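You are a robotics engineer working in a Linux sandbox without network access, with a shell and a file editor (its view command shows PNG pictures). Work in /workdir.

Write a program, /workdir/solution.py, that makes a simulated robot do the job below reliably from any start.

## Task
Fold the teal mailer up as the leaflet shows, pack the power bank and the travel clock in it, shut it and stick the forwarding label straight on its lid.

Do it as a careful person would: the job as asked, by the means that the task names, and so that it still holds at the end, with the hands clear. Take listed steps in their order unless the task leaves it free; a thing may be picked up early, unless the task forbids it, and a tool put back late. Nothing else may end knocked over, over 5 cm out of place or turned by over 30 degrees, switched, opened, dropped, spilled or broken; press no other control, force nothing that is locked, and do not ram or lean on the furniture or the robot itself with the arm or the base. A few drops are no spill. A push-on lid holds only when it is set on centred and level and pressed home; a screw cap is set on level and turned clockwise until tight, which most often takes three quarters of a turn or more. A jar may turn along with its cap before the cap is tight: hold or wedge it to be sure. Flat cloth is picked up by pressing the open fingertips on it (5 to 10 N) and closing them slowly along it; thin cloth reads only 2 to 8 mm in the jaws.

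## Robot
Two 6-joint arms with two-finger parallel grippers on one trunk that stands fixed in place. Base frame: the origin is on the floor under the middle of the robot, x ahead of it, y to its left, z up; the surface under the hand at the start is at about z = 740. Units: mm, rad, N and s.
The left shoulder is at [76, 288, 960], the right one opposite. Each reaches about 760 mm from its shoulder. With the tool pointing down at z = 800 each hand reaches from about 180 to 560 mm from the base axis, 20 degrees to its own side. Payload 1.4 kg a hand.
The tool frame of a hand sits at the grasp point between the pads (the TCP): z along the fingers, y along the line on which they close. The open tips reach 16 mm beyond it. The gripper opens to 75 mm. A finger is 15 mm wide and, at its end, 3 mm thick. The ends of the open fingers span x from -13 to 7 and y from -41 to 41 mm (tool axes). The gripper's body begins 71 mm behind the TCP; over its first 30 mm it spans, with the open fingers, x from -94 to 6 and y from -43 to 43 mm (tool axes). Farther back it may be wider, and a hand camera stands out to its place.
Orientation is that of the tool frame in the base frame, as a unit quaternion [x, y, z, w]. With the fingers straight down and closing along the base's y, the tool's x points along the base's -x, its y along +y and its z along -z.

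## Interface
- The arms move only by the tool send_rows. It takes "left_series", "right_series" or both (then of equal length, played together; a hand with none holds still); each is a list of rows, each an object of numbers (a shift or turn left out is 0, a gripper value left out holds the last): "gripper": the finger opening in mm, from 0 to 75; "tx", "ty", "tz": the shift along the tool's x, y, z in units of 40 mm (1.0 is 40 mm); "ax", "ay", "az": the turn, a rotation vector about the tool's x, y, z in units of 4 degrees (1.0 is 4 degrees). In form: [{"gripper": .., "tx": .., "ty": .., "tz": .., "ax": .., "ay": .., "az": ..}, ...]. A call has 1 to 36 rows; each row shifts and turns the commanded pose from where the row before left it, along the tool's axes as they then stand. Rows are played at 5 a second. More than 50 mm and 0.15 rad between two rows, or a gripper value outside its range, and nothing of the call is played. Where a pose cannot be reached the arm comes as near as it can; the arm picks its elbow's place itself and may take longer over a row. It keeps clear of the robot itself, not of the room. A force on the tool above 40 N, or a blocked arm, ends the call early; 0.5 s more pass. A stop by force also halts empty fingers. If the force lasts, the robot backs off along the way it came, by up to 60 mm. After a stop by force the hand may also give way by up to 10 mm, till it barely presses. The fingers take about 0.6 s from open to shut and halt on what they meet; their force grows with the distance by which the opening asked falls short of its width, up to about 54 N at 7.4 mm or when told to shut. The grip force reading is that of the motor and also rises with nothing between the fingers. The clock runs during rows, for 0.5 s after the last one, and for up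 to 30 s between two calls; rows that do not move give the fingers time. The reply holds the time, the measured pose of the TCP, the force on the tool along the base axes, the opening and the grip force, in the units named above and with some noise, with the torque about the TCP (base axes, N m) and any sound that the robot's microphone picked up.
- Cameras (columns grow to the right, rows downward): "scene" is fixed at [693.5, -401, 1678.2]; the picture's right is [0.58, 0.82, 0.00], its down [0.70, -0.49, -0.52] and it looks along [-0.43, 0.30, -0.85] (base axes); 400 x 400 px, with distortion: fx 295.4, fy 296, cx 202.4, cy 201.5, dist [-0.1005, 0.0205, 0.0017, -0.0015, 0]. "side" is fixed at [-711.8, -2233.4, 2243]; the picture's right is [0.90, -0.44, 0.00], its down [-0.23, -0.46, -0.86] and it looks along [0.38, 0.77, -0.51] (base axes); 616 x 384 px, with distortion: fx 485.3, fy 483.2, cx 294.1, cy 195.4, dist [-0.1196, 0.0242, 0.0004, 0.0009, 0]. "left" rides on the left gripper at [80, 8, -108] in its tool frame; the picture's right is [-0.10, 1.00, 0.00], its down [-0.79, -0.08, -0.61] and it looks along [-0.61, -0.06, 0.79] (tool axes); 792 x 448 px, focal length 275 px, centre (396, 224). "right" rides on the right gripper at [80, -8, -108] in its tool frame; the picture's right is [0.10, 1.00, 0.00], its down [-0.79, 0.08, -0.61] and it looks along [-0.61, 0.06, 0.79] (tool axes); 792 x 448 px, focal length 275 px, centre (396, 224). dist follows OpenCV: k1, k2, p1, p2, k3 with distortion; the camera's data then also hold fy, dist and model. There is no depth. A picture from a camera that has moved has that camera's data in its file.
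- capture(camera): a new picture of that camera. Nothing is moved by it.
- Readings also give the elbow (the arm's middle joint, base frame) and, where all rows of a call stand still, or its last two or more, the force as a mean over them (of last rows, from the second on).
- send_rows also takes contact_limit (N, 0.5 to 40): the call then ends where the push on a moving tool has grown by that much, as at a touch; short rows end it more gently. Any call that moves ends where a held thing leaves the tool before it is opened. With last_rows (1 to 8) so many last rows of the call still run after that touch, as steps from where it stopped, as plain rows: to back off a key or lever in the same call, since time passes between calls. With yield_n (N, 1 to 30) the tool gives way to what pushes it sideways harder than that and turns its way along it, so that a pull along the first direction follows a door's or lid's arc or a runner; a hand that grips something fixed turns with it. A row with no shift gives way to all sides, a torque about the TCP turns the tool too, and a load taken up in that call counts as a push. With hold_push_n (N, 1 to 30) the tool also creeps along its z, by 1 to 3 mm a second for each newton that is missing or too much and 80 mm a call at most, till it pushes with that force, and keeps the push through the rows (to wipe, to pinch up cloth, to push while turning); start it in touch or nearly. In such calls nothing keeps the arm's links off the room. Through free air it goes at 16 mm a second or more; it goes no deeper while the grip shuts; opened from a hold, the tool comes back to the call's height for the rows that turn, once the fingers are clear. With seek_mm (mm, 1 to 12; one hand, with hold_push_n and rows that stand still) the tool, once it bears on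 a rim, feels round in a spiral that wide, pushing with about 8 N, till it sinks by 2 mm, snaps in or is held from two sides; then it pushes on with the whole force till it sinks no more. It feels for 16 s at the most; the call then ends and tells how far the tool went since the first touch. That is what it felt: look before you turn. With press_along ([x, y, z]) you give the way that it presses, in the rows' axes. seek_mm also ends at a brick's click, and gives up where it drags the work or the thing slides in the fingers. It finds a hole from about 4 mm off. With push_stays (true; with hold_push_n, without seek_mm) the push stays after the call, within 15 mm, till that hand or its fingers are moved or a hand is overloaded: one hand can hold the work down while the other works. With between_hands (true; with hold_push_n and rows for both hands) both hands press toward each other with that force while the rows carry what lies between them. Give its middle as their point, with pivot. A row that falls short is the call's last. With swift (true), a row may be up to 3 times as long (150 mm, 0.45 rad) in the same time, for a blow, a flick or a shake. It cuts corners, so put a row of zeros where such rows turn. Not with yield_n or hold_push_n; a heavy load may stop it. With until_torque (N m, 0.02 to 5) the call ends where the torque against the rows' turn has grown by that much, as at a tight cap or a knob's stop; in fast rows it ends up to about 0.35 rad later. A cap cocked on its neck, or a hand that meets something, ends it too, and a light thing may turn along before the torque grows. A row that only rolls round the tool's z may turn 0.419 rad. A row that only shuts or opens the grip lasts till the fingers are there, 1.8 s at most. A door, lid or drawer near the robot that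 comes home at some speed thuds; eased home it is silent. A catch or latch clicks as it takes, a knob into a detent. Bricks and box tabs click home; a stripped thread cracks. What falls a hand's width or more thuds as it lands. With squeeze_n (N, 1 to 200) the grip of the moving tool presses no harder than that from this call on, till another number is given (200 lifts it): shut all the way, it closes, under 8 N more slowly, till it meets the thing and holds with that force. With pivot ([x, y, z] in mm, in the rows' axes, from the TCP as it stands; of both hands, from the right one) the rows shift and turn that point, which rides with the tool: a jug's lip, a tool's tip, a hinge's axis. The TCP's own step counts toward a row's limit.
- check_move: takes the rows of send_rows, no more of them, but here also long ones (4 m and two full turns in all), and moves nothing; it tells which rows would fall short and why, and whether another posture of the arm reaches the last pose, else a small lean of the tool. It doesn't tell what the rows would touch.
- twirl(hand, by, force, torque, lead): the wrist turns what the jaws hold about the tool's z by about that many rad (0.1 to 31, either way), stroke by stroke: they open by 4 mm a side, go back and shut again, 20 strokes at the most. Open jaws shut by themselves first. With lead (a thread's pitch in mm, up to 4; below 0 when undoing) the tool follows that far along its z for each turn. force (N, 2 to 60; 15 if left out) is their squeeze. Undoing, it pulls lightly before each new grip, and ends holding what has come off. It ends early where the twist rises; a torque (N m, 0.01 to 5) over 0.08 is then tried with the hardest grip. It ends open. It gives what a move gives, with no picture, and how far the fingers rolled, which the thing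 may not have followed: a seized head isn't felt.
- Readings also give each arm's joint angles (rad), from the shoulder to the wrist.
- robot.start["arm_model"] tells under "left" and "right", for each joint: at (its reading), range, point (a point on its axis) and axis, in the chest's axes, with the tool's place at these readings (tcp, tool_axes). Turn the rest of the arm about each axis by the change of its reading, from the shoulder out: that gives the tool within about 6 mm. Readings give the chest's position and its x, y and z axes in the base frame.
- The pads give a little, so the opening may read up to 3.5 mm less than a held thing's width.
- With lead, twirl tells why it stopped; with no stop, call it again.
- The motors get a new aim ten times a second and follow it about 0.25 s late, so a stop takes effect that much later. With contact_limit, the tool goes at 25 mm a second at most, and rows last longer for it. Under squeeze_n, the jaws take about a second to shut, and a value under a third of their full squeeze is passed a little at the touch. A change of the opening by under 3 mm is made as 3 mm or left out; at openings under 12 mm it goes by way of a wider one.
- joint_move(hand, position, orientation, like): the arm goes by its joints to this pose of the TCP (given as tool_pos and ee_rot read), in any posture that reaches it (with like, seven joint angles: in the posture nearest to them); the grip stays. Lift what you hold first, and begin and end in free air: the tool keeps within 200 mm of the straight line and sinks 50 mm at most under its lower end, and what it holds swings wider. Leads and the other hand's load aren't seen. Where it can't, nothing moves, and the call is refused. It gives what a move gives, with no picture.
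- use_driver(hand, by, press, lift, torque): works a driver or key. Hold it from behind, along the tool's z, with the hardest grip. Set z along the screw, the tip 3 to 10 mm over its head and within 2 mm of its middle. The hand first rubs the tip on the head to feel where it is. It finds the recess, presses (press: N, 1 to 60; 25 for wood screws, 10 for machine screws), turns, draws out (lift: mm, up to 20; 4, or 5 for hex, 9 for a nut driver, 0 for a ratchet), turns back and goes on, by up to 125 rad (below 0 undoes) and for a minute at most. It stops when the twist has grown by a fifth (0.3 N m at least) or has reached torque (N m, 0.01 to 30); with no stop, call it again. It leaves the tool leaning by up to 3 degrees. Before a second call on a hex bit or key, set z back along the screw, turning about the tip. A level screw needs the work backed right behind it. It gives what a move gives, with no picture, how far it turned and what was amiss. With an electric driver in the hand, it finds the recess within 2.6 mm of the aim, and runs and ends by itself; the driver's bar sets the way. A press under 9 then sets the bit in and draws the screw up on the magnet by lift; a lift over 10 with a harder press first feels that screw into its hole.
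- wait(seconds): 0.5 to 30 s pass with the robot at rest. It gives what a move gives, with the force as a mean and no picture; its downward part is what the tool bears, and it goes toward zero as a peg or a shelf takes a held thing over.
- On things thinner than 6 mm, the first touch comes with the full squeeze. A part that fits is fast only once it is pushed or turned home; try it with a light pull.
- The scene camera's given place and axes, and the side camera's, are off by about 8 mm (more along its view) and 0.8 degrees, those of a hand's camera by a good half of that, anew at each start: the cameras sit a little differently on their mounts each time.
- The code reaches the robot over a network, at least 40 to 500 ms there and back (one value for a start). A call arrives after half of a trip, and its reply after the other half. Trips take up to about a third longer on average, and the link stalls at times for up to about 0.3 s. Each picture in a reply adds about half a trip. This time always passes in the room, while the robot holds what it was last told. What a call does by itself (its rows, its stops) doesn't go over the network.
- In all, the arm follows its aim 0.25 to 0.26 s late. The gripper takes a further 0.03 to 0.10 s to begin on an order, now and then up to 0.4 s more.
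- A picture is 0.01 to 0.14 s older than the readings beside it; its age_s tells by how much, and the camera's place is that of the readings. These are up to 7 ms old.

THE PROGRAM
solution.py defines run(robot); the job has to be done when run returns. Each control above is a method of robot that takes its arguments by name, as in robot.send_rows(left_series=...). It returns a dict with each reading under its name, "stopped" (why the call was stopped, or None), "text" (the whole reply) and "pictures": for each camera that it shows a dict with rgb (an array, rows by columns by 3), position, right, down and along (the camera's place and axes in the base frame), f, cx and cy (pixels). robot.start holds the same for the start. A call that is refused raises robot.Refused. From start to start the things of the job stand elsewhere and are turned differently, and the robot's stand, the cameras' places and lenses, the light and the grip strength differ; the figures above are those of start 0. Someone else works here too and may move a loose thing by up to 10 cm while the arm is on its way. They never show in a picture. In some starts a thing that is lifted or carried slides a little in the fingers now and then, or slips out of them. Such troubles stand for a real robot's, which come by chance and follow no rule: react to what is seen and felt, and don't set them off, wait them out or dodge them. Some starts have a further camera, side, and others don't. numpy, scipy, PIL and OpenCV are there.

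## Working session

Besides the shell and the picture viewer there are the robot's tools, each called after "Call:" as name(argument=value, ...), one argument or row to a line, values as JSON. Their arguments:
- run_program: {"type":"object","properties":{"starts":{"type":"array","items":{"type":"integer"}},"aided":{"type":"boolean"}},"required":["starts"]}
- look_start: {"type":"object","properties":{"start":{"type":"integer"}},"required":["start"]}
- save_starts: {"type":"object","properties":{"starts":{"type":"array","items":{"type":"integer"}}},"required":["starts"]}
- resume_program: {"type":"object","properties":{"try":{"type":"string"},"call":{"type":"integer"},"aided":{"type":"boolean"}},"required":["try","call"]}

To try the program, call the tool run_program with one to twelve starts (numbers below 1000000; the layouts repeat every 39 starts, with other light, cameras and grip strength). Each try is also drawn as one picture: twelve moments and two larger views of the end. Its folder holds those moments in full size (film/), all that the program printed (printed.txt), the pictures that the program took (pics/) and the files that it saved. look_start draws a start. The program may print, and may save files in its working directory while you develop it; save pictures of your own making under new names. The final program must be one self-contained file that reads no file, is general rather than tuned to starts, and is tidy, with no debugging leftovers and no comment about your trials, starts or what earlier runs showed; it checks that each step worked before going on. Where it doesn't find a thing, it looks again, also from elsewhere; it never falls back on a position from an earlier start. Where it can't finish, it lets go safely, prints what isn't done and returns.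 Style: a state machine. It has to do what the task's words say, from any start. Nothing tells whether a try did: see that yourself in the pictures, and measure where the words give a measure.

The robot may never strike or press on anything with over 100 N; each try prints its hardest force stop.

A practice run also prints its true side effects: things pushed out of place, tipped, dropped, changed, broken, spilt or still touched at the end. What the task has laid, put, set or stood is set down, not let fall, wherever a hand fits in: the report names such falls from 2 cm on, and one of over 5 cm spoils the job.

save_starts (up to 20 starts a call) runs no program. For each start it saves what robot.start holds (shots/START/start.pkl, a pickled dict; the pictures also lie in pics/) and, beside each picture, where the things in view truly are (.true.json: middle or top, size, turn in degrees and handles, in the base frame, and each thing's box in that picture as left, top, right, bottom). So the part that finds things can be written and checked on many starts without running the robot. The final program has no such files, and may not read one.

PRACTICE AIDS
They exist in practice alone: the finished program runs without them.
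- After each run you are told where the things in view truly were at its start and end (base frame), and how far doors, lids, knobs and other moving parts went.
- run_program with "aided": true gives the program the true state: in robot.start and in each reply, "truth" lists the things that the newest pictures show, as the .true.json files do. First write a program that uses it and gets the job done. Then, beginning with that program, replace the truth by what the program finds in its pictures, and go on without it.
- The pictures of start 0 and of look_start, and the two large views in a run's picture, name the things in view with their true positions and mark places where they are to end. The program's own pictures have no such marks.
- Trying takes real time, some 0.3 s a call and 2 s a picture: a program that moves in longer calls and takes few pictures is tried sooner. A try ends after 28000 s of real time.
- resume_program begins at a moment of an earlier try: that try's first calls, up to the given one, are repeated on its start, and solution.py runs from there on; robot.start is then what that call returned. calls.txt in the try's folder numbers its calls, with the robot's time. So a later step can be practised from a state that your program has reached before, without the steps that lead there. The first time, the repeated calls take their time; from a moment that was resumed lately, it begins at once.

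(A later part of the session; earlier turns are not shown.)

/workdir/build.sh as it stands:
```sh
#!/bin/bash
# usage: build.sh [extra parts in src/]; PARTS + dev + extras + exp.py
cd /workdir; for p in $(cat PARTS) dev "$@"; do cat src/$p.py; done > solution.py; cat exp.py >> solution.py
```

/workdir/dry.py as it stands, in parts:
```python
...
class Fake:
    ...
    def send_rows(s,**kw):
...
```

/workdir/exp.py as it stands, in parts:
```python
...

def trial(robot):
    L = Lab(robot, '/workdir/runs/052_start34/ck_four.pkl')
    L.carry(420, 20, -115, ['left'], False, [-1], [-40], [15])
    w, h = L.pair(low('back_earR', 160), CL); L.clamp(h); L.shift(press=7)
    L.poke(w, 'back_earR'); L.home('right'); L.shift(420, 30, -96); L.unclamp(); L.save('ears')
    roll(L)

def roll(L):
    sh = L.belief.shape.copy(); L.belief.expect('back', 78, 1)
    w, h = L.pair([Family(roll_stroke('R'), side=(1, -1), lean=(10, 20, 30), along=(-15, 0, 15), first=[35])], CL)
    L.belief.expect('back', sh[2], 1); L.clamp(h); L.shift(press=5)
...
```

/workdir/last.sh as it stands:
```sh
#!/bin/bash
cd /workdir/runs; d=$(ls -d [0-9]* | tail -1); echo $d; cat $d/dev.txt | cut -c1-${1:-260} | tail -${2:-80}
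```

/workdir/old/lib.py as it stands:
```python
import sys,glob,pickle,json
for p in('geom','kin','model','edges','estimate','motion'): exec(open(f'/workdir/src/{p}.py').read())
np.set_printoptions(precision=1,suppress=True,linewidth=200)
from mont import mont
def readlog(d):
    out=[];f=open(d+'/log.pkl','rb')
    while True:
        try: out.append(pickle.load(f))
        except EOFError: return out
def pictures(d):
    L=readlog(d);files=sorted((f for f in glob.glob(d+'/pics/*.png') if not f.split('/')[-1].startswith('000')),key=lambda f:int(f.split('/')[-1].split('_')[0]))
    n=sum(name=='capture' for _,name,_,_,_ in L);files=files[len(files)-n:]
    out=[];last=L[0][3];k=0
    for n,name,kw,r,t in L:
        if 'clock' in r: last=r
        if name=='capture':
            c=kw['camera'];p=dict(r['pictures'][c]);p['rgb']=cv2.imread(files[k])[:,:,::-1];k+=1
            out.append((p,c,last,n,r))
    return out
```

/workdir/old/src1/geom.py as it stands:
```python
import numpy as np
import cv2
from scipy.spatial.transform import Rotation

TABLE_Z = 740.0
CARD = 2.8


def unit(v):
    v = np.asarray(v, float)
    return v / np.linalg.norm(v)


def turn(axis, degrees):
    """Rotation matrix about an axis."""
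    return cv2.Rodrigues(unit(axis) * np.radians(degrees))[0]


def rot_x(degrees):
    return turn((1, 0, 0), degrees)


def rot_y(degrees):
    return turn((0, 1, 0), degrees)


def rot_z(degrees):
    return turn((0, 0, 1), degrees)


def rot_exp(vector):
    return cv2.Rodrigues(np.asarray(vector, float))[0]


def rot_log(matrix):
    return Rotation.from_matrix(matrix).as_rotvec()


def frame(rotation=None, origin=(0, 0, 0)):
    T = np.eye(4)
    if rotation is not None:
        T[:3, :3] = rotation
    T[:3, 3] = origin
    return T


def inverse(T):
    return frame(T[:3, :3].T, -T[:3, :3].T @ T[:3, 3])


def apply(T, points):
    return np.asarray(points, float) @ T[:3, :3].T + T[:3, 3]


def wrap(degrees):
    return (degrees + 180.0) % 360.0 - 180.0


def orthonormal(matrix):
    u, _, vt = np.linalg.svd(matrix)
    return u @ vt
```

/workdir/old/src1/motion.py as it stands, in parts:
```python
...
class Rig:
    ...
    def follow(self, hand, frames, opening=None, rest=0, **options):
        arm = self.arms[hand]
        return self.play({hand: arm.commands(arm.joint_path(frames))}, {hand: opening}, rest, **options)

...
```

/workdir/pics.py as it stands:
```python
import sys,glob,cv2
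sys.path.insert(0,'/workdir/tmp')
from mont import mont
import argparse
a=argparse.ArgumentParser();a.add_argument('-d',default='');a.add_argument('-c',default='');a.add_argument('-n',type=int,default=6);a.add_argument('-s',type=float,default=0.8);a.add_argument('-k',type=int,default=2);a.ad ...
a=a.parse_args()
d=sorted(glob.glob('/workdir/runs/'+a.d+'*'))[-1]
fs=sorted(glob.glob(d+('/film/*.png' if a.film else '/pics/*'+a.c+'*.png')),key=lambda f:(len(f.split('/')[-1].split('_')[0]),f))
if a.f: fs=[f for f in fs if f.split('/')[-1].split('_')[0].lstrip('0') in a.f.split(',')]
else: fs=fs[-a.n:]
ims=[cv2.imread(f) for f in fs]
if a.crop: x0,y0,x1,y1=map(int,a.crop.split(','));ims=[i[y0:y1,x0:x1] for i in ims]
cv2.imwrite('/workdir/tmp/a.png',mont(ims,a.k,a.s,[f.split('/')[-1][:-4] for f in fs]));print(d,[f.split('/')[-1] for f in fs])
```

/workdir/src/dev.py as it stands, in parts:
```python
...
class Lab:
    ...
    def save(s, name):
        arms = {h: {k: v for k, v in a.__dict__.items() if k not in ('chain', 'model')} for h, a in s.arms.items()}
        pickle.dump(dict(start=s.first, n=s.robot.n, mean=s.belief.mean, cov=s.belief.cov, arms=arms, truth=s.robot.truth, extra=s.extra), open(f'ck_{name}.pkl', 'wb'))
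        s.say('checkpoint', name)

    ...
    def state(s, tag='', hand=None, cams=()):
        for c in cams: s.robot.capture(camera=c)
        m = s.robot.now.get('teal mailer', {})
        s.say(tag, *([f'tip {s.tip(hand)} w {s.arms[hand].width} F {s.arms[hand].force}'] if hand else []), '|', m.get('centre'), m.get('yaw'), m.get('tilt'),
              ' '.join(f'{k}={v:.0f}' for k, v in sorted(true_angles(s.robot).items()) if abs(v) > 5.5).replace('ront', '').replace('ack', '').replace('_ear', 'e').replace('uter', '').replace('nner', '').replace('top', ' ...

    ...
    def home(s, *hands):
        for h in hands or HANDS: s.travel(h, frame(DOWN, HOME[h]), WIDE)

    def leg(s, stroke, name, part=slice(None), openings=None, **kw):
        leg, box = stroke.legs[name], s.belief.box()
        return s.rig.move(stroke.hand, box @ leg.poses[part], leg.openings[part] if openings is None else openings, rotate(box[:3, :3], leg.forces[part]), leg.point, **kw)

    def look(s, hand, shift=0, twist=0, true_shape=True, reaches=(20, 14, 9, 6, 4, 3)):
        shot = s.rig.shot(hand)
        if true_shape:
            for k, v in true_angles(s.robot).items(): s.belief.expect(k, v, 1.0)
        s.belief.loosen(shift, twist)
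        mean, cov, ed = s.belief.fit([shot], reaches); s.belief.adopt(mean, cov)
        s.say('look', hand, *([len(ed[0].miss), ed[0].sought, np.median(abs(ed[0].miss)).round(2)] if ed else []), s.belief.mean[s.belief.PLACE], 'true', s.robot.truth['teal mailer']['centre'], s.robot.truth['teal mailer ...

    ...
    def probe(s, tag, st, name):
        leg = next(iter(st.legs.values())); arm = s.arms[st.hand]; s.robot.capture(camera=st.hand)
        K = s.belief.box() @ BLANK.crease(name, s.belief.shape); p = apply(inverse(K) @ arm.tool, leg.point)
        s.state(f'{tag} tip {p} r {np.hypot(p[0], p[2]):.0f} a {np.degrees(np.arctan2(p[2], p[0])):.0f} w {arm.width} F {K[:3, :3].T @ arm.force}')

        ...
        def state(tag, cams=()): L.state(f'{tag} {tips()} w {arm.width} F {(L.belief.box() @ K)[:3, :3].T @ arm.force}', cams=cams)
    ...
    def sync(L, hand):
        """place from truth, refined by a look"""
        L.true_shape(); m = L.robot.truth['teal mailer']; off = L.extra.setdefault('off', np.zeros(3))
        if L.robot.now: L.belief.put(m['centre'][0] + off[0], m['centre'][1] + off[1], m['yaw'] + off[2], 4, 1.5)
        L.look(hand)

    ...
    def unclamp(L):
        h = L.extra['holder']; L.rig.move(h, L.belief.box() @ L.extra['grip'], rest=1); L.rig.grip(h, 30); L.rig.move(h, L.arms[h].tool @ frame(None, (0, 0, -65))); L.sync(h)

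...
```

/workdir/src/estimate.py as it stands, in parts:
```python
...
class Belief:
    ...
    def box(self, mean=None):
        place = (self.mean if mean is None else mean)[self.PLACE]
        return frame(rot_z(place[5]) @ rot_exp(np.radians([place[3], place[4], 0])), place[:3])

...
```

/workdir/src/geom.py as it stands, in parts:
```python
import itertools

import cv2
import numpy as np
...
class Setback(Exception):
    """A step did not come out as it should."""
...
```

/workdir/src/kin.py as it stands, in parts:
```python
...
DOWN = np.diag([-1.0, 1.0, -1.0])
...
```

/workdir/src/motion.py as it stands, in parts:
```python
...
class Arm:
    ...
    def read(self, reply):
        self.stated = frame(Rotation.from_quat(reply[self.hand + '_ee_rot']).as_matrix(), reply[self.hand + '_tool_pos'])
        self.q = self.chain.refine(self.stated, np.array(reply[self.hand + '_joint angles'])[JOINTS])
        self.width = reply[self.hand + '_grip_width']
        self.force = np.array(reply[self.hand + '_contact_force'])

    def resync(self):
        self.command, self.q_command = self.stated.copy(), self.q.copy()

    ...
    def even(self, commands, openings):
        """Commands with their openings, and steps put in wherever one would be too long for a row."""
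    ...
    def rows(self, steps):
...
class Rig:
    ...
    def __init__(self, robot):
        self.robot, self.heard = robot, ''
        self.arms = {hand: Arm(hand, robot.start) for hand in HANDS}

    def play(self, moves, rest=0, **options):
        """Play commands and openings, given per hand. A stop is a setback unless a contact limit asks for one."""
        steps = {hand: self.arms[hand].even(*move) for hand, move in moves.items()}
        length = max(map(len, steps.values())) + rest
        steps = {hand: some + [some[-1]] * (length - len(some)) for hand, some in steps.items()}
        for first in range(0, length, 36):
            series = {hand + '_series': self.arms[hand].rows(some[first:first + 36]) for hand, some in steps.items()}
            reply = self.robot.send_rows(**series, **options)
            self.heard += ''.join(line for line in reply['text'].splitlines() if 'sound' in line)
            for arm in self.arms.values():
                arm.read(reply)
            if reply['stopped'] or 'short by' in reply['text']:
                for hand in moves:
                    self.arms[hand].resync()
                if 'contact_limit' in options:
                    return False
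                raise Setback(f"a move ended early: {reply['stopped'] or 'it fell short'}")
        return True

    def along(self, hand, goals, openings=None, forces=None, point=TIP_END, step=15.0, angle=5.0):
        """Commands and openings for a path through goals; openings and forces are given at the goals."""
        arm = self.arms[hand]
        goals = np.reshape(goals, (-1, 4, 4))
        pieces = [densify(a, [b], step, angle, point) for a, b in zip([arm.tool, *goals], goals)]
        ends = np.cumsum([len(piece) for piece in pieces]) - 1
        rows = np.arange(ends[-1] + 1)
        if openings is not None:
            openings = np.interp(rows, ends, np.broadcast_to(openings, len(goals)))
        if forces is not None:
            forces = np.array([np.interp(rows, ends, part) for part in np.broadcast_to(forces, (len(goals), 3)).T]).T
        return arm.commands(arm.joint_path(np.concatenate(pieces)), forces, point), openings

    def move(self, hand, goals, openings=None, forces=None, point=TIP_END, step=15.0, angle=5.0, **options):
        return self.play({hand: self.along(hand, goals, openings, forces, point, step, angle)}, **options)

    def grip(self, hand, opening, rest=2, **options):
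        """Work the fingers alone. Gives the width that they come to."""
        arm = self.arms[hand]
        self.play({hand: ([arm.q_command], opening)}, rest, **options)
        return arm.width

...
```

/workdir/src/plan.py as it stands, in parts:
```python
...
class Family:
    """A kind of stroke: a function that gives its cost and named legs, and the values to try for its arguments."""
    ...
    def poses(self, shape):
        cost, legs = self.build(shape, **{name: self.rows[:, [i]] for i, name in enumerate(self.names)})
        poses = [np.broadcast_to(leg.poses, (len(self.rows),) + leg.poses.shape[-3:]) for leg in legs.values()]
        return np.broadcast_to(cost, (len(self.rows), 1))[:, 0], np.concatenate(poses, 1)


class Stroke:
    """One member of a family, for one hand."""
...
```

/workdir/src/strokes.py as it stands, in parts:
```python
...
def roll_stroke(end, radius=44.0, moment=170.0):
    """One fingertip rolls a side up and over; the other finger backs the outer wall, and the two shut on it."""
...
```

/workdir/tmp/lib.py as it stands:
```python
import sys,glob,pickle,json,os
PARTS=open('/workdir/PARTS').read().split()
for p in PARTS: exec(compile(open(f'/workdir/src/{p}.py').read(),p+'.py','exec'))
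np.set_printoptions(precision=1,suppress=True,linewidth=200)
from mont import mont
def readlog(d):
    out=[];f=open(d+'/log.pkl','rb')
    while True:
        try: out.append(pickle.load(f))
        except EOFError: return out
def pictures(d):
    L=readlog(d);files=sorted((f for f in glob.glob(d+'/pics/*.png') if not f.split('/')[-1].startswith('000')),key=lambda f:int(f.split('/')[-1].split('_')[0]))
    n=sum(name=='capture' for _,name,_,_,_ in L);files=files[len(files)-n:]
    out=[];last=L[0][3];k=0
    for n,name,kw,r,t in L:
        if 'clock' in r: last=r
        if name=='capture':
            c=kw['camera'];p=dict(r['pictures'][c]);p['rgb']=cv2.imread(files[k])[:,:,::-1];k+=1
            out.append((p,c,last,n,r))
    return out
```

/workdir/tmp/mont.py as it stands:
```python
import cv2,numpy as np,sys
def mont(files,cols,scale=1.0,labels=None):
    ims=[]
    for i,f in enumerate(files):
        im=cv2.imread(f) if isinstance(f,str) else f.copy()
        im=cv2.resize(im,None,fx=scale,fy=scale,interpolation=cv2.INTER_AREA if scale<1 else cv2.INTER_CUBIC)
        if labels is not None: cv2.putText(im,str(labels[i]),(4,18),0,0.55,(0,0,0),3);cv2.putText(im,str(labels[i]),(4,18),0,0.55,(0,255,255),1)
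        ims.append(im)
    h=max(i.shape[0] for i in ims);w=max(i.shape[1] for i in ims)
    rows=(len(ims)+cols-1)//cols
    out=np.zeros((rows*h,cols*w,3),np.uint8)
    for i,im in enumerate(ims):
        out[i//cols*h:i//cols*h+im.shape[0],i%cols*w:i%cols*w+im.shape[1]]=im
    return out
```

View /workdir/tmp/a.png

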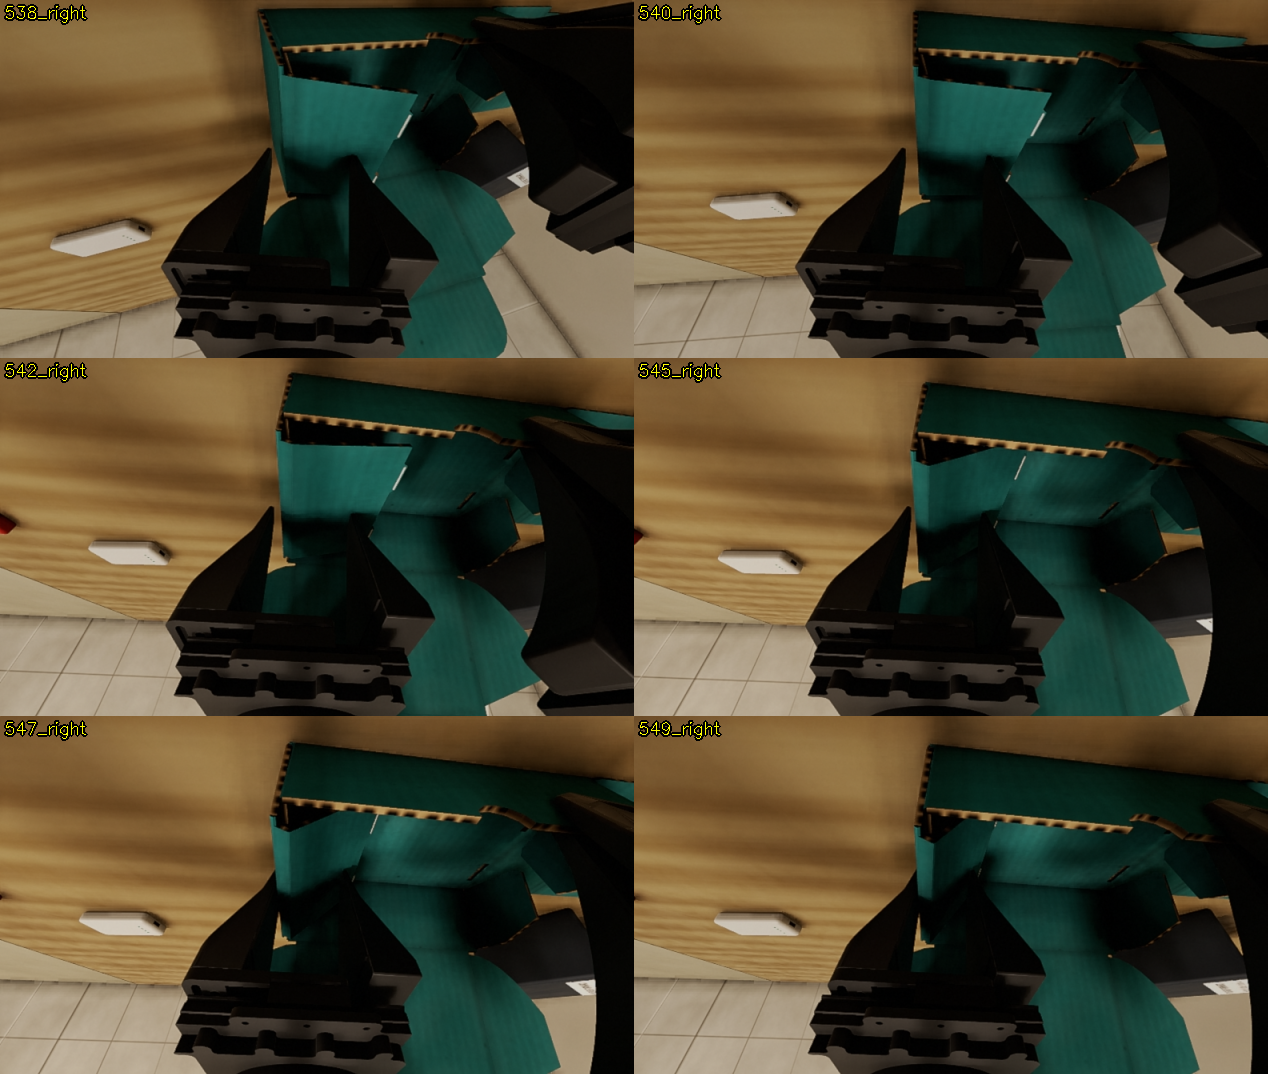

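```bash
cd /workdir; python3 - <<'E'
import re
s=open('src/motion.py').read()
old=s[s.index("    def play(self"):s.index("    def along(self")]
new='''    def play(self, moves, rest=0, **options):
        """Play commands and openings, given per hand. A stop is a setback unless a contact limit asks for one."""
        steps = {hand: self.arms[hand].even(*move) for hand, move in moves.items()}
        length = max(map(len, steps.values())) + rest
        steps = {hand: some + [some[-1]] * (length - len(some)) for hand, some in steps.items()}
        for first in range(0, length, 36):
            series = {hand + '_series': self.arms[hand].rows(some[first:first + 36]) for hand, some in steps.items()}
            reply = self.robot.send_rows(**series, **options)
            self.heard += ''.join(line for line in reply['text'].splitlines() if 'sound' in line)
            for arm in self.arms.values():
                arm.read(reply)
            if not reply['stopped'] and 'short by' not in reply['text']:
                continue
            for hand in moves:
                self.arms[hand].resync()
            slip = re.search(r'row (\\d+).*left the tool', reply['text'])
            if slip:
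                self.slips += 1
                first = min(first + int(slip[1]), length - 1)
                return self.play({hand: tuple(zip(*some[first:])) for hand, some in steps.items()}, **options)
            if 'contact_limit' in options:
                return False
            raise Setback(f"a move ended early: {reply['stopped'] or 'it fell short'}")
        return True

'''
s=s.replace(old,new).replace("self.robot, self.heard = robot, ''","self.robot, self.heard, self.slips = robot, '', 0")
open('src/motion.py','w').write(s)
g=open('src/geom.py').read().replace("import itertools\n","import itertools\nimport re\n");open('src/geom.py','w').write(g)
e=open('exp.py').read()
e=e[:e.index('def trial')]+'''def trial(robot):
    L = Lab(robot, '/workdir/runs/053_start34/ck_up.pkl')
    fam = Family(roll_stroke('R'), **{k: list(v) for k, v in L.extra['roll'].items()}); w = Stroke(fam, 0, 'right', L.belief.shape)
    L.leg(w, 'up', part=slice(5, 8), step=8); L.probe('up', w, 'outerR')
    offset = L.follow(w, 'over', 'outerR'); L.save('over')
    L.leg(w, 'shut', step=4, rest=2); L.probe('shut', w, 'outerR')
    L.rig.grip(w.hand, 0, squeeze_n=25, rest=4); L.probe('shut', w, 'outerR')
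    L.rig.grip(w.hand, 40, squeeze_n=200); L.probe('open', w, 'outerR'); L.save('open'); L.leg(w, 'leave'); L.look(w.hand, 2, .5); L.state('rolled'); L.home('right'); L.save('roll1')
    L.unclamp(); L.state('free'); L.home('left'); L.sync('left'); L.state('free'); L.save('free')
'''
open('exp.py','w').write(e)
E
./build.sh; python3 dry.py 34
```

```text
dry done, clock 36
```

Call:
resume_program(
  try="053_start34",
  call=469,
  aided=true,
)

```text
start 34: the program ran to its end; ended at 916 s after 37 calls; force stops 0; side effects: none; picture: runs/054_start34/film.png
truly, at the start (base frame, mm): teal mailer middle [417.0, -26.0, 741.0], turned -120.0 degrees; power bank middle [588.0, -297.0, 748.0], turned -177.0 degrees; teal mailer inside top [420.0, -28.0, 743.0], turned -120.0 degrees; travel clock middle [507.0, -442.0, 749.0], turned -10.0 degrees; forwarding label middle [557.0, 295.0, 815.0], turned -127.0 degrees; teal mailer right inner wall middle [323.0, -190.0, 741.0], turned to 0.0 degrees (shut 90.0, open 0.0); teal mailer right wall top middle [340.0, -161.0, 741.0], turned to -0.0 degrees (shut 90.0, open 0.0); teal mailer right outer wall middle [357.0, -130.0, 741.0], turned to -0.0 degrees (shut 90.0, open 0.0); teal mailer right front ear middle [287.0, -78.0, 741.0], turned to -0.0 degrees (shut 90.0, open 0.0); teal mailer front wall middle [341.0, 17.0, 741.0], turned to 0.0 degrees (shut 90.0, open 0.0); teal mailer right back ear middle [437.0, -165.0, 741.0], turned to -0.0 degrees (shut 90.0, open 0.0); teal mailer left front ear middle [396.0, 112.0, 741.0], turned to -0.0 degrees (shut 90.0, open 0.0); teal mailer left outer wall middle [477.0, 78.0, 741.0], turned to -0.0 degrees (shut 90.0, open 0.0); teal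 mailer back wall middle [493.0, -70.0, 741.0], turned to -0.0 degrees (shut 90.0, open 0.0); teal mailer right lid wing middle [519.0, -200.0, 741.0], turned to 0.0 degrees (shut 90.0, open 0.0); teal mailer left wall top middle [494.0, 108.0, 741.0], turned to -0.0 degrees (shut 90.0, open 0.0)
truly, at the end (base frame, mm): teal mailer middle [439.0, 24.0, 741.0], turned -95.0 degrees; power bank middle [588.0, -297.0, 748.0], turned -177.0 degrees; teal mailer inside top [443.0, 24.0, 743.0], turned -95.0 degrees; travel clock middle [507.0, -442.0, 749.0], turned -10.0 degrees; forwarding label middle [557.0, 295.0, 815.0], turned -127.0 degrees; teal mailer left front ear middle [404.0, 114.0, 778.0], turned to 87.7 degrees (shut 90.0, open 0.0); teal mailer left inner wall middle [456.0, 213.0, 742.0], turned to 0.0 degrees (shut 90.0, open 0.0); teal mailer left wall top middle [453.0, 178.0, 742.0], turned to 0.2 degrees (shut 90.0, open 0.0); teal mailer right wall top middle [427.0, -102.0, 795.0], turned to 37.7 degrees (shut 90.0, open 0.0); teal mailer left outer wall middle [450.0, 144.0, 742.0], turned to 0.3 degrees (shut 90.0, open 0.0); teal mailer right inner wall middle [429.0, -74.0, 810.0], turned to 67.8 degrees (shut 90.0, open 0.0); teal mailer right front ear middle [388.0, -57.0, 778.0], turned to 89.5 degrees (shut 90.0, open 0.0); teal mailer right outer wall middle [429.0, -83.0, 766.0], turned to 51.8 degrees (shut 90.0, open 0.0); teal mailer left back ear middle [489.0, 111.0, 778.0], turned to 76.8 degrees (shut 90.0, open 0.0); teal mailer front wall middle [372.0, 30.0, 771.0], turned to 71.2 degrees (shut 90.0, open 0.0); teal mailer left lid wing middle [538.0, 116.0, 855.0], turned to 0.3 degrees (shut 90.0, open 0.0)
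truly, parts that move: teal mailer right inner wall turns from 90 (shut) to 0 (open) degrees: 0 at the start, 0 to 121.7 on the way, 67.8 at the end; teal mailer right wall top turns from 90 (shut) to 0 (open) degrees: -0 at the start, -0 to 70.4 on the way, 37.7 at the end; teal mailer right outer wall turns from 90 (shut) to 0 (open) degrees: -0 at the start, -0 to 91.9 on the way, 51.8 at the end; teal mailer right front ear turns from 90 (shut) to 0 (open) degrees: -0 at the start, -0 to 105.5 on the way, 89.5 at the end; teal mailer front wall turns from 90 (shut) to 0 (open) degrees: 0 at the start, 0 to 83.7 on the way, 71.2 at the end; teal mailer right back ear turns from 90 (shut) to 0 (open) degrees: -0 at the start, -0 to 162.1 on the way, 87.9 at the end; teal mailer left front ear turns from 90 (shut) to 0 (open) degrees: -0 at the start, -0 to 87.9 on the way, 87.7 at the end; teal mailer left outer wall turns from 90 (shut) to 0 (open) degrees: -0 at the start, -0 to 7.8 on the way, 0.3 at the end
```

```bash
cd /workdir; ./last.sh 250 | tail -22
```

```text
054_start34
471 up tip [-0.2 -2.4 86.8] r 87 a 90 w 65.0 F [ 4.2 -4.2  3. ] | [428.0, 30.0, 741.0] -94.0 0 beL=77 beR=96 f=83 feL=88 feR=101 iR=13 oR=92 tR=21
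475 over e [-3.   2.1  3.4] o [-3.7  5.4 13. ] tip [-15.   -2.1  74.7] r 76 a 101 w 53.8 F [ 0.7 -0.3 -1.7] | [428.0, 30.0, 741.0] -94.0 0 beL=77 beR=96 f=83 feL=88 feR=102 iR=10 oR=92 tR=48
477 over e [-0.8  2.2 -0.2] o [-4.3  7.1 12.8] tip [-19.6  -2.2  68.3] r 71 a 106 w 53.9 F [ 3.1 -4.   1.7] | [428.0, 30.0, 741.0] -94.0 0 b=78 beL=77 beR=99 f=83 feL=88 feR=105 iR=12 oR=92 tR=61
479 over e [-0.2  1.8 -1.2] o [-4.4  8.5 11.8] tip [-20.3  -1.8  62.9] r 66 a 108 w 53.9 F [ 3.4 -4.3  2.1] | [428.0, 30.0, 741.0] -94.0 0 b=78 beR=100 f=83 feL=88 feR=104 iR=22 oR=92 tR=66
481 over e [ 1.1  1.4 -2.7] o [-3.6  9.6  9.7] tip [-20.3  -1.4  56.7] r 60 a 110 w 50.9 F [ 4.4 -4.5  2.6] | [428.0, 30.0, 741.0] -94.0 0 b=78 beL=77 beR=100 f=83 feL=88 feR=96 iR=31 oR=91 tR=70
484 over e [ 1.  -0.3 -1.4] o [-0.5  9.8  3.6] tip [-18.3   0.3  44.9] r 48 a 112 w 46.9 F [-2.6  0.5  4.3] | [428.0, 30.0, 741.0] -94.0 0 b=79 beL=77 beR=98 f=83 feL=88 feR=96 iR=53 oR=91 tR=67
488 over e [ 0.4 -3.4  3.1] o [3.5 1.8 8.9] tip [-14.6   3.4  31.2] r 34 a 115 w 40.0 F [-5.3  5.7 -0.1] | [428.0, 30.0, 741.0] -94.0 0 b=79 beL=77 beR=89 f=83 feL=88 feR=91 iR=76 oR=88 tR=64
488 checkpoint over
   !! 489 stopped in row 8 (right hand): the held thing left the tool; the commanded pose is now the measured one
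491 shut tip [-6.6  4.3 30. ] r 31 a 102 w 19.0 F [-3.7  2.8  3.4] | [428.0, 30.0, 741.0] -94.0 0 b=80 beL=77 beR=89 f=83 feL=88 feR=90 iR=108 oR=89 tR=56
493 shut tip [-2.6  4.6 28.2] r 28 a 95 w 8.3 F [-1.8  1.7  2.9] | [428.0, 30.0, 742.0] -94.0 0 b=80 beL=77 beR=90 f=83 feL=88 feR=90 iR=122 oR=90 tR=58
495 open tip [-6.6  4.7 28.6] r 29 a 103 w 40.3 F [-2.7  3.3  1. ] | [428.0, 30.0, 741.0] -94.0 0 b=81 beL=77 beR=89 f=83 feL=88 feR=90 iR=100 oR=88 tR=50
495 checkpoint open
497 look right 221 350 0.53 [424.7  30.3 741.4   0.    0.  -94.9] true [428.0, 28.0, 742.0] -95.0
497 rolled | [428.0, 28.0, 742.0] -95.0 0 b=78 beL=77 beR=88 f=83 feL=88 feR=90 iR=68 oR=52 tR=38
498 checkpoint roll1
503 look left 132 261 0.39 [436.4  27.6 741.4   0.   -0.  -95.3] true [439.0, 24.0, 741.0] -95.0
503 free | [439.0, 24.0, 741.0] -95.0 0 b=73 beL=77 f=71 feL=88 feR=90 iR=68
506 look left 327 470 0.29 [436.3  28.  741.4   0.   -0.  -95.1] true [439.0, 24.0, 741.0] -95.0
506 free | [439.0, 24.0, 741.0] -95.0 0 beL=77 f=71 feL=88 feR=90 iR=68 oR=52 tR=38
506 checkpoint free
```

```bash
cd /workdir
python3 - <<'E'
e=open('exp.py').read()
e=e[:e.index('def trial')]+'''def trial(robot):
    L = Lab(robot, '/workdir/runs/054_start34/ck_over.pkl')
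    fam = Family(roll_stroke('R'), **{k: list(v) for k, v in L.extra['roll'].items()}); w = Stroke(fam, 0, 'right', L.belief.shape)
    leg = w.legs['shut']; box = L.belief.box()
    for i in (0, 1):
        L.rig.move('right', box @ leg.poses[i], leg.openings[i] + 4 * i, (0, 0, -3 - 3 * i), step=4, rest=2); L.probe('shut', w, 'outerR')
    L.rig.grip(w.hand, 0, squeeze_n=5, rest=4); L.probe('shut', w, 'outerR')
    for f in (8, 11, 14, 17):
        L.rig.move('right', box @ leg.poses[1], None, (0, 0, -f), step=4, rest=2); L.probe(f'down {f}', w, 'outerR')
        if L.rig.heard: break
    L.rig.grip(w.hand, 0, squeeze_n=25, rest=4); L.probe('shut', w, 'outerR')
    L.rig.move('right', box @ leg.poses[1], None, step=4, rest=2)
    L.rig.grip(w.hand, 30, squeeze_n=200); L.probe('open', w, 'outerR'); L.save('open'); L.leg(w, 'leave'); L.look(w.hand, 2, .5); L.state('rolled'); L.home('right'); L.save('roll1')
    L.unclamp(); L.state('free'); L.home('left'); L.sync('left'); L.state('free'); L.save('free')
'''
open('exp.py','w').write(e)
E
./build.sh; python3 dry.py 34
```

```text
dry done, clock 36
```

Call:
resume_program(
  try="054_start34",
  call=488,
  aided=true,
)

```text
start 34: the program ran to its end; ended at 933 s after 31 calls; force stops 0; side effects: none; picture: runs/055_start34/film.png
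truly, at the start (base frame, mm): teal mailer middle [417.0, -26.0, 741.0], turned -120.0 degrees; power bank middle [588.0, -297.0, 748.0], turned -177.0 degrees; teal mailer inside top [420.0, -28.0, 743.0], turned -120.0 degrees; travel clock middle [507.0, -442.0, 749.0], turned -10.0 degrees; forwarding label middle [557.0, 295.0, 815.0], turned -127.0 degrees; teal mailer right inner wall middle [323.0, -190.0, 741.0], turned to 0.0 degrees (shut 90.0, open 0.0); teal mailer right wall top middle [340.0, -161.0, 741.0], turned to -0.0 degrees (shut 90.0, open 0.0); teal mailer right outer wall middle [357.0, -130.0, 741.0], turned to -0.0 degrees (shut 90.0, open 0.0); teal mailer right front ear middle [287.0, -78.0, 741.0], turned to -0.0 degrees (shut 90.0, open 0.0); teal mailer front wall middle [341.0, 17.0, 741.0], turned to 0.0 degrees (shut 90.0, open 0.0); teal mailer right back ear middle [437.0, -165.0, 741.0], turned to -0.0 degrees (shut 90.0, open 0.0); teal mailer left front ear middle [396.0, 112.0, 741.0], turned to -0.0 degrees (shut 90.0, open 0.0); teal mailer left outer wall middle [477.0, 78.0, 741.0], turned to -0.0 degrees (shut 90.0, open 0.0); teal mailer back wall middle [493.0, -70.0, 741.0], turned to -0.0 degrees (shut 90.0, open 0.0); teal mailer right lid wing middle [519.0, -200.0, 741.0], turned to 0.0 degrees (shut 90.0, open 0.0); teal mailer left wall top middle [494.0, 108.0, 741.0], turned to -0.0 degrees (shut 90.0, open 0.0)
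truly, at the end (base frame, mm): teal mailer middle [436.0, 25.0, 741.0], turned -95.0 degrees; power bank middle [588.0, -297.0, 748.0], turned -177.0 degrees; teal mailer inside top [440.0, 25.0, 743.0], turned -95.0 degrees; travel clock middle [507.0, -442.0, 749.0], turned -10.0 degrees; forwarding label middle [557.0, 295.0, 815.0], turned -127.0 degrees; teal mailer left inner wall middle [451.0, 213.0, 742.0], turned to 0.0 degrees (shut 90.0, open 0.0); teal mailer left front ear middle [402.0, 114.0, 778.0], turned to 87.7 degrees (shut 90.0, open 0.0); teal mailer left wall top middle [448.0, 179.0, 742.0], turned to 0.2 degrees (shut 90.0, open 0.0); teal mailer right wall top middle [426.0, -102.0, 795.0], turned to 37.7 degrees (shut 90.0, open 0.0); teal mailer left outer wall middle [446.0, 145.0, 742.0], turned to 0.3 degrees (shut 90.0, open 0.0); teal mailer right inner wall middle [428.0, -73.0, 808.0], turned to 70.6 degrees (shut 90.0, open 0.0); teal mailer right front ear middle [388.0, -57.0, 778.0], turned to 89.3 degrees (shut 90.0, open 0.0); teal mailer right outer wall middle [427.0, -83.0, 766.0], turned to 51.9 degrees (shut 90.0, open 0.0); teal mailer left back ear middle [485.0, 112.0, 777.0], turned to 76.8 degrees (shut 90.0, open 0.0); teal mailer front wall middle [371.0, 30.0, 771.0], turned to 73.5 degrees (shut 90.0, open 0.0); teal mailer left lid wing middle [534.0, 118.0, 855.0], turned to 0.3 degrees (shut 90.0, open 0.0)
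truly, parts that move: teal mailer right inner wall turns from 90 (shut) to 0 (open) degrees: 0 at the start, 0 to 119.5 on the way, 70.6 at the end; teal mailer right wall top turns from 90 (shut) to 0 (open) degrees: -0 at the start, -0 to 70.4 on the way, 37.7 at the end; teal mailer right outer wall turns from 90 (shut) to 0 (open) degrees: -0 at the start, -0 to 91.9 on the way, 51.9 at the end; teal mailer right front ear turns from 90 (shut) to 0 (open) degrees: -0 at the start, -0 to 105.5 on the way, 89.3 at the end; teal mailer front wall turns from 90 (shut) to 0 (open) degrees: 0 at the start, 0 to 83.2 on the way, 73.5 at the end; teal mailer right back ear turns from 90 (shut) to 0 (open) degrees: -0 at the start, -0 to 100 on the way, 87.7 at the end; teal mailer left front ear turns from 90 (shut) to 0 (open) degrees: -0 at the start, -0 to 87.8 on the way, 87.7 at the end; teal mailer left outer wall turns from 90 (shut) to 0 (open) degrees: -0 at the start, -0 to 1.3 on the way, 0.3 at the end
```

```bash
cd /workdir; ./last.sh 250 | tail -22
```

```text
055_start34
490 shut tip [-13.1   2.4  24.1] r 27 a 119 w 31.2 F [-2.2  4.2  2.6] | [428.0, 30.0, 741.0] -94.0 0 b=79 beL=77 beR=90 f=83 feL=88 feR=91 iR=91 oR=89 tR=61
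   !! 491 stopped in row 4 (right hand): the held thing left the tool; the commanded pose is now the measured one
493 shut tip [-7.8  1.2 14.4] r 16 a 118 w 22.4 F [-3.9  2.8  1.4] | [428.0, 30.0, 741.0] -94.0 0 b=80 beL=77 beR=89 f=83 feL=88 feR=90 iR=107 oR=89 tR=59
495 shut tip [-1.1  1.3 13.3] r 13 a 95 w 9.0 F [-1.3  1.6  1.9] | [428.0, 29.0, 741.0] -95.0 0 b=81 beL=77 beR=90 f=83 feL=88 feR=90 iR=120 oR=90 tR=60
497 down 8 tip [-1.5  0.5 13.4] r 14 a 96 w 9.0 F [ 2.1 -1.5  0.5] | [428.0, 29.0, 741.0] -95.0 0 b=81 beL=77 beR=90 f=83 feL=88 feR=90 iR=119 oR=90 tR=60
499 down 11 tip [-0.7  0.1 13. ] r 13 a 93 w 9.0 F [ 2.4 -1.8  5. ] | [428.0, 29.0, 741.0] -95.0 0 b=81 beL=77 beR=90 f=83 feL=88 feR=90 iR=119 oR=90 tR=60
501 down 14 tip [-1.3 -0.8 12.5] r 13 a 96 w 9.0 F [ 2.1 -1.7  7.8] | [427.0, 29.0, 741.0] -95.0 0 b=81 beL=77 beR=90 f=83 feL=88 feR=90 iR=119 oR=90 tR=61
503 down 17 tip [-0.3 -0.9 11.7] r 12 a 92 w 9.0 F [ 1.1 -1.9 12.3] | [427.0, 29.0, 742.0] -95.0 0 b=81 beL=77 beR=90 f=83 feL=88 feR=90 iR=118 oR=90 tR=61
505 shut tip [-0.1 -0.9 11.6] r 12 a 90 w 8.6 F [ 2.6 -3.8 11. ] | [427.0, 29.0, 741.0] -95.0 0 b=82 beL=77 beR=90 f=83 feL=88 feR=90 iR=118 oR=90 tR=62
508 open tip [-1.5  0.8 16.9] r 17 a 95 w 29.8 F [-1.   1.6 -3.7] | [427.0, 27.0, 742.0] -95.0 1 b=82 beL=77 beR=89 f=83 feL=88 feR=89 iR=108 oR=89 tR=57
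508 checkpoint open
510 look right 219 351 0.52 [425.2  29.4 741.4   0.    0.  -94.9] true [428.0, 27.0, 742.0] -95.0
510 rolled | [428.0, 27.0, 742.0] -95.0 0 b=79 beL=77 beR=88 f=83 feL=88 feR=89 iR=71 oR=52 tR=38
511 checkpoint roll1
516 look left 121 232 0.53 [434.7  29.  741.4   0.    0.  -94.7] true [436.0, 25.0, 741.0] -95.0
516 free | [436.0, 25.0, 741.0] -95.0 0 b=73 beL=77 f=74 feL=88 feR=89
519 look left 332 473 0.26 [433.5  28.7 741.4   0.    0.  -94.4] true [436.0, 25.0, 741.0] -95.0
519 free | [436.0, 25.0, 741.0] -95.0 0 beL=77 f=74 feL=88 feR=89 iR=71 oR=52 tR=38
519 checkpoint free
```

```bash
cd /workdir; ls runs/055_start34/pics | tail -14; python3 pics.py -c right -n 3 -k 1 -s 2.2 --crop 200,0,600,230 -f 0; python3 - <<'E'
import cv2,glob,numpy as np
fs=sorted(glob.glob('/workdir/runs/055_start34/pics/*right.png'))[-4:]
ims=[cv2.resize(cv2.imread(f)[0:260,250:560],None,fx=2,fy=2,interpolation=cv2.INTER_CUBIC) for f in fs]
ims=[(255*(i/255.)**0.6).astype(np.uint8) for i in ims]
cv2.imwrite('/workdir/tmp/a.png',np.vstack([np.hstack(ims[:2]),np.hstack(ims[2:])]));print(fs)
E
```

```text
571_right.json
571_right.png
575_right.json
575_right.png
577_right.json
577_right.png
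582_scene.json
582_scene.png
583_left.json
583_left.png
585_scene.json
585_scene.png
586_left.json
586_left.png
['/workdir/runs/055_start34/pics/569_right.png', '/workdir/runs/055_start34/pics/571_right.png', '/workdir/runs/055_start34/pics/575_right.png', '/workdir/runs/055_start34/pics/577_right.png']Traceback (most recent call last):
  File "/workdir/pics.py", line 13, in <module>
    cv2.imwrite('/workdir/tmp/a.png',mont(ims,a.k,a.s,[f.split('/')[-1][:-4] for f in fs]));print(d,[f.split('/')[-1] for f in fs])
                                     ~~~~^^^^^^^^^^^^^^^^^^^^^^^^^^^^^^^^^^^^^^^^^^^^^^^^^
  File "/workdir/tmp/mont.py", line 9, in mont
    h=max(i.shape[0] for i in ims);w=max(i.shape[1] for i in ims)
ValueError: max() iterable argument is empty
```

View /workdir/tmp/a.png

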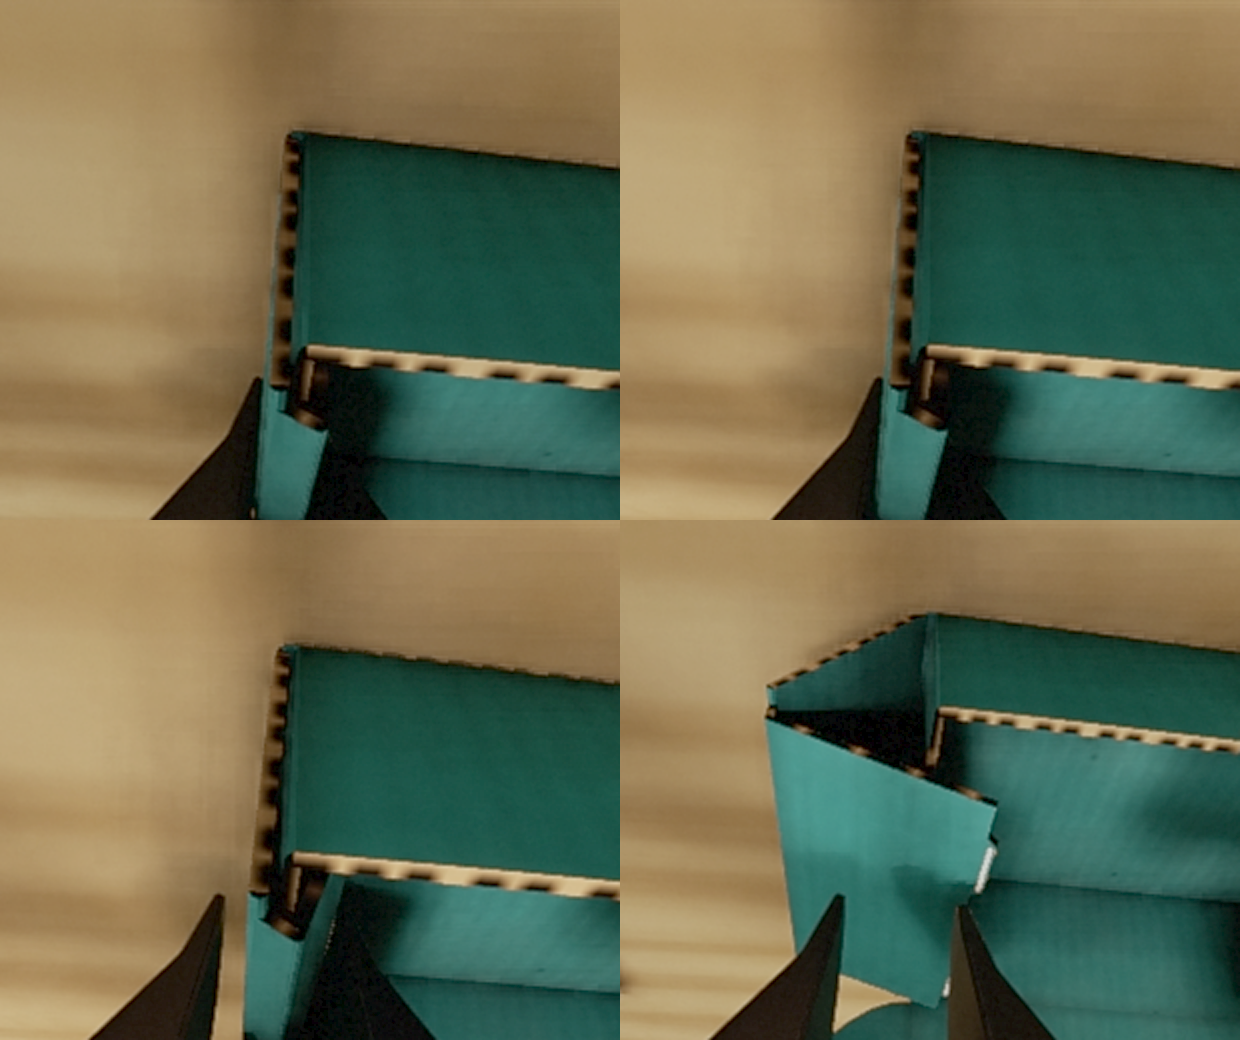

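```bash
cd /workdir/tmp; cat > t1.py <<'E'
from lib import *
L=readlog('/workdir/runs/055_start34')
for n,name,kw,r,t in L[-10:]:
    if name=='send_rows':
        k=[k for k in kw if 'series' in k][0]
        print(n,k,len(kw[k]),[x.get('gripper') for x in kw[k] if 'gripper' in x],r['left_tool_pos'],r['left_grip_width'],r['left_contact_force'],r['clock'],[(t['centre'],t['yaw']) for t in r.get('truth',[]) if t['name']=='teal mailer'])
    else: print(n,name,kw)
E
python3 t1.py; cd ..; python3 pics.py -c left -n 2 -k 2
```

```text
510 capture {'camera': 'right'}
511 right_series 21 [75.0] [367.0, 75.4, 795.6] 2.6 [-0.4, -0.4, 0.3] 919.8 [([428.0, 27.0, 742.0], -95.0)]
512 left_series 2 [] [375.5, 75.1, 811.8] 2.6 [0.0, -1.0, -1.1] 921.1 [([437.0, 25.0, 751.0], -94.0)]
513 left_series 3 [30.0] [375.6, 74.8, 812.1] 29.6 [-0.8, -0.6, -1.7] 922.8 [([436.0, 25.0, 741.0], -94.0)]
514 left_series 5 [] [384.1, 101.6, 888.5] 29.6 [-0.5, -1.4, -2.3] 924.8 [([436.0, 25.0, 741.0], -95.0)]
515 capture {'camera': 'scene'}
516 capture {'camera': 'left'}
517 left_series 22 [75.0] [242.3, 327.6, 957.9] 74.9 [0.6, -0.5, -3.0] 931.6 [([436.0, 25.0, 741.0], -95.0)]
518 capture {'camera': 'scene'}
519 capture {'camera': 'left'}
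/workdir/runs/055_start34 ['583_left.png', '586_left.png']
```

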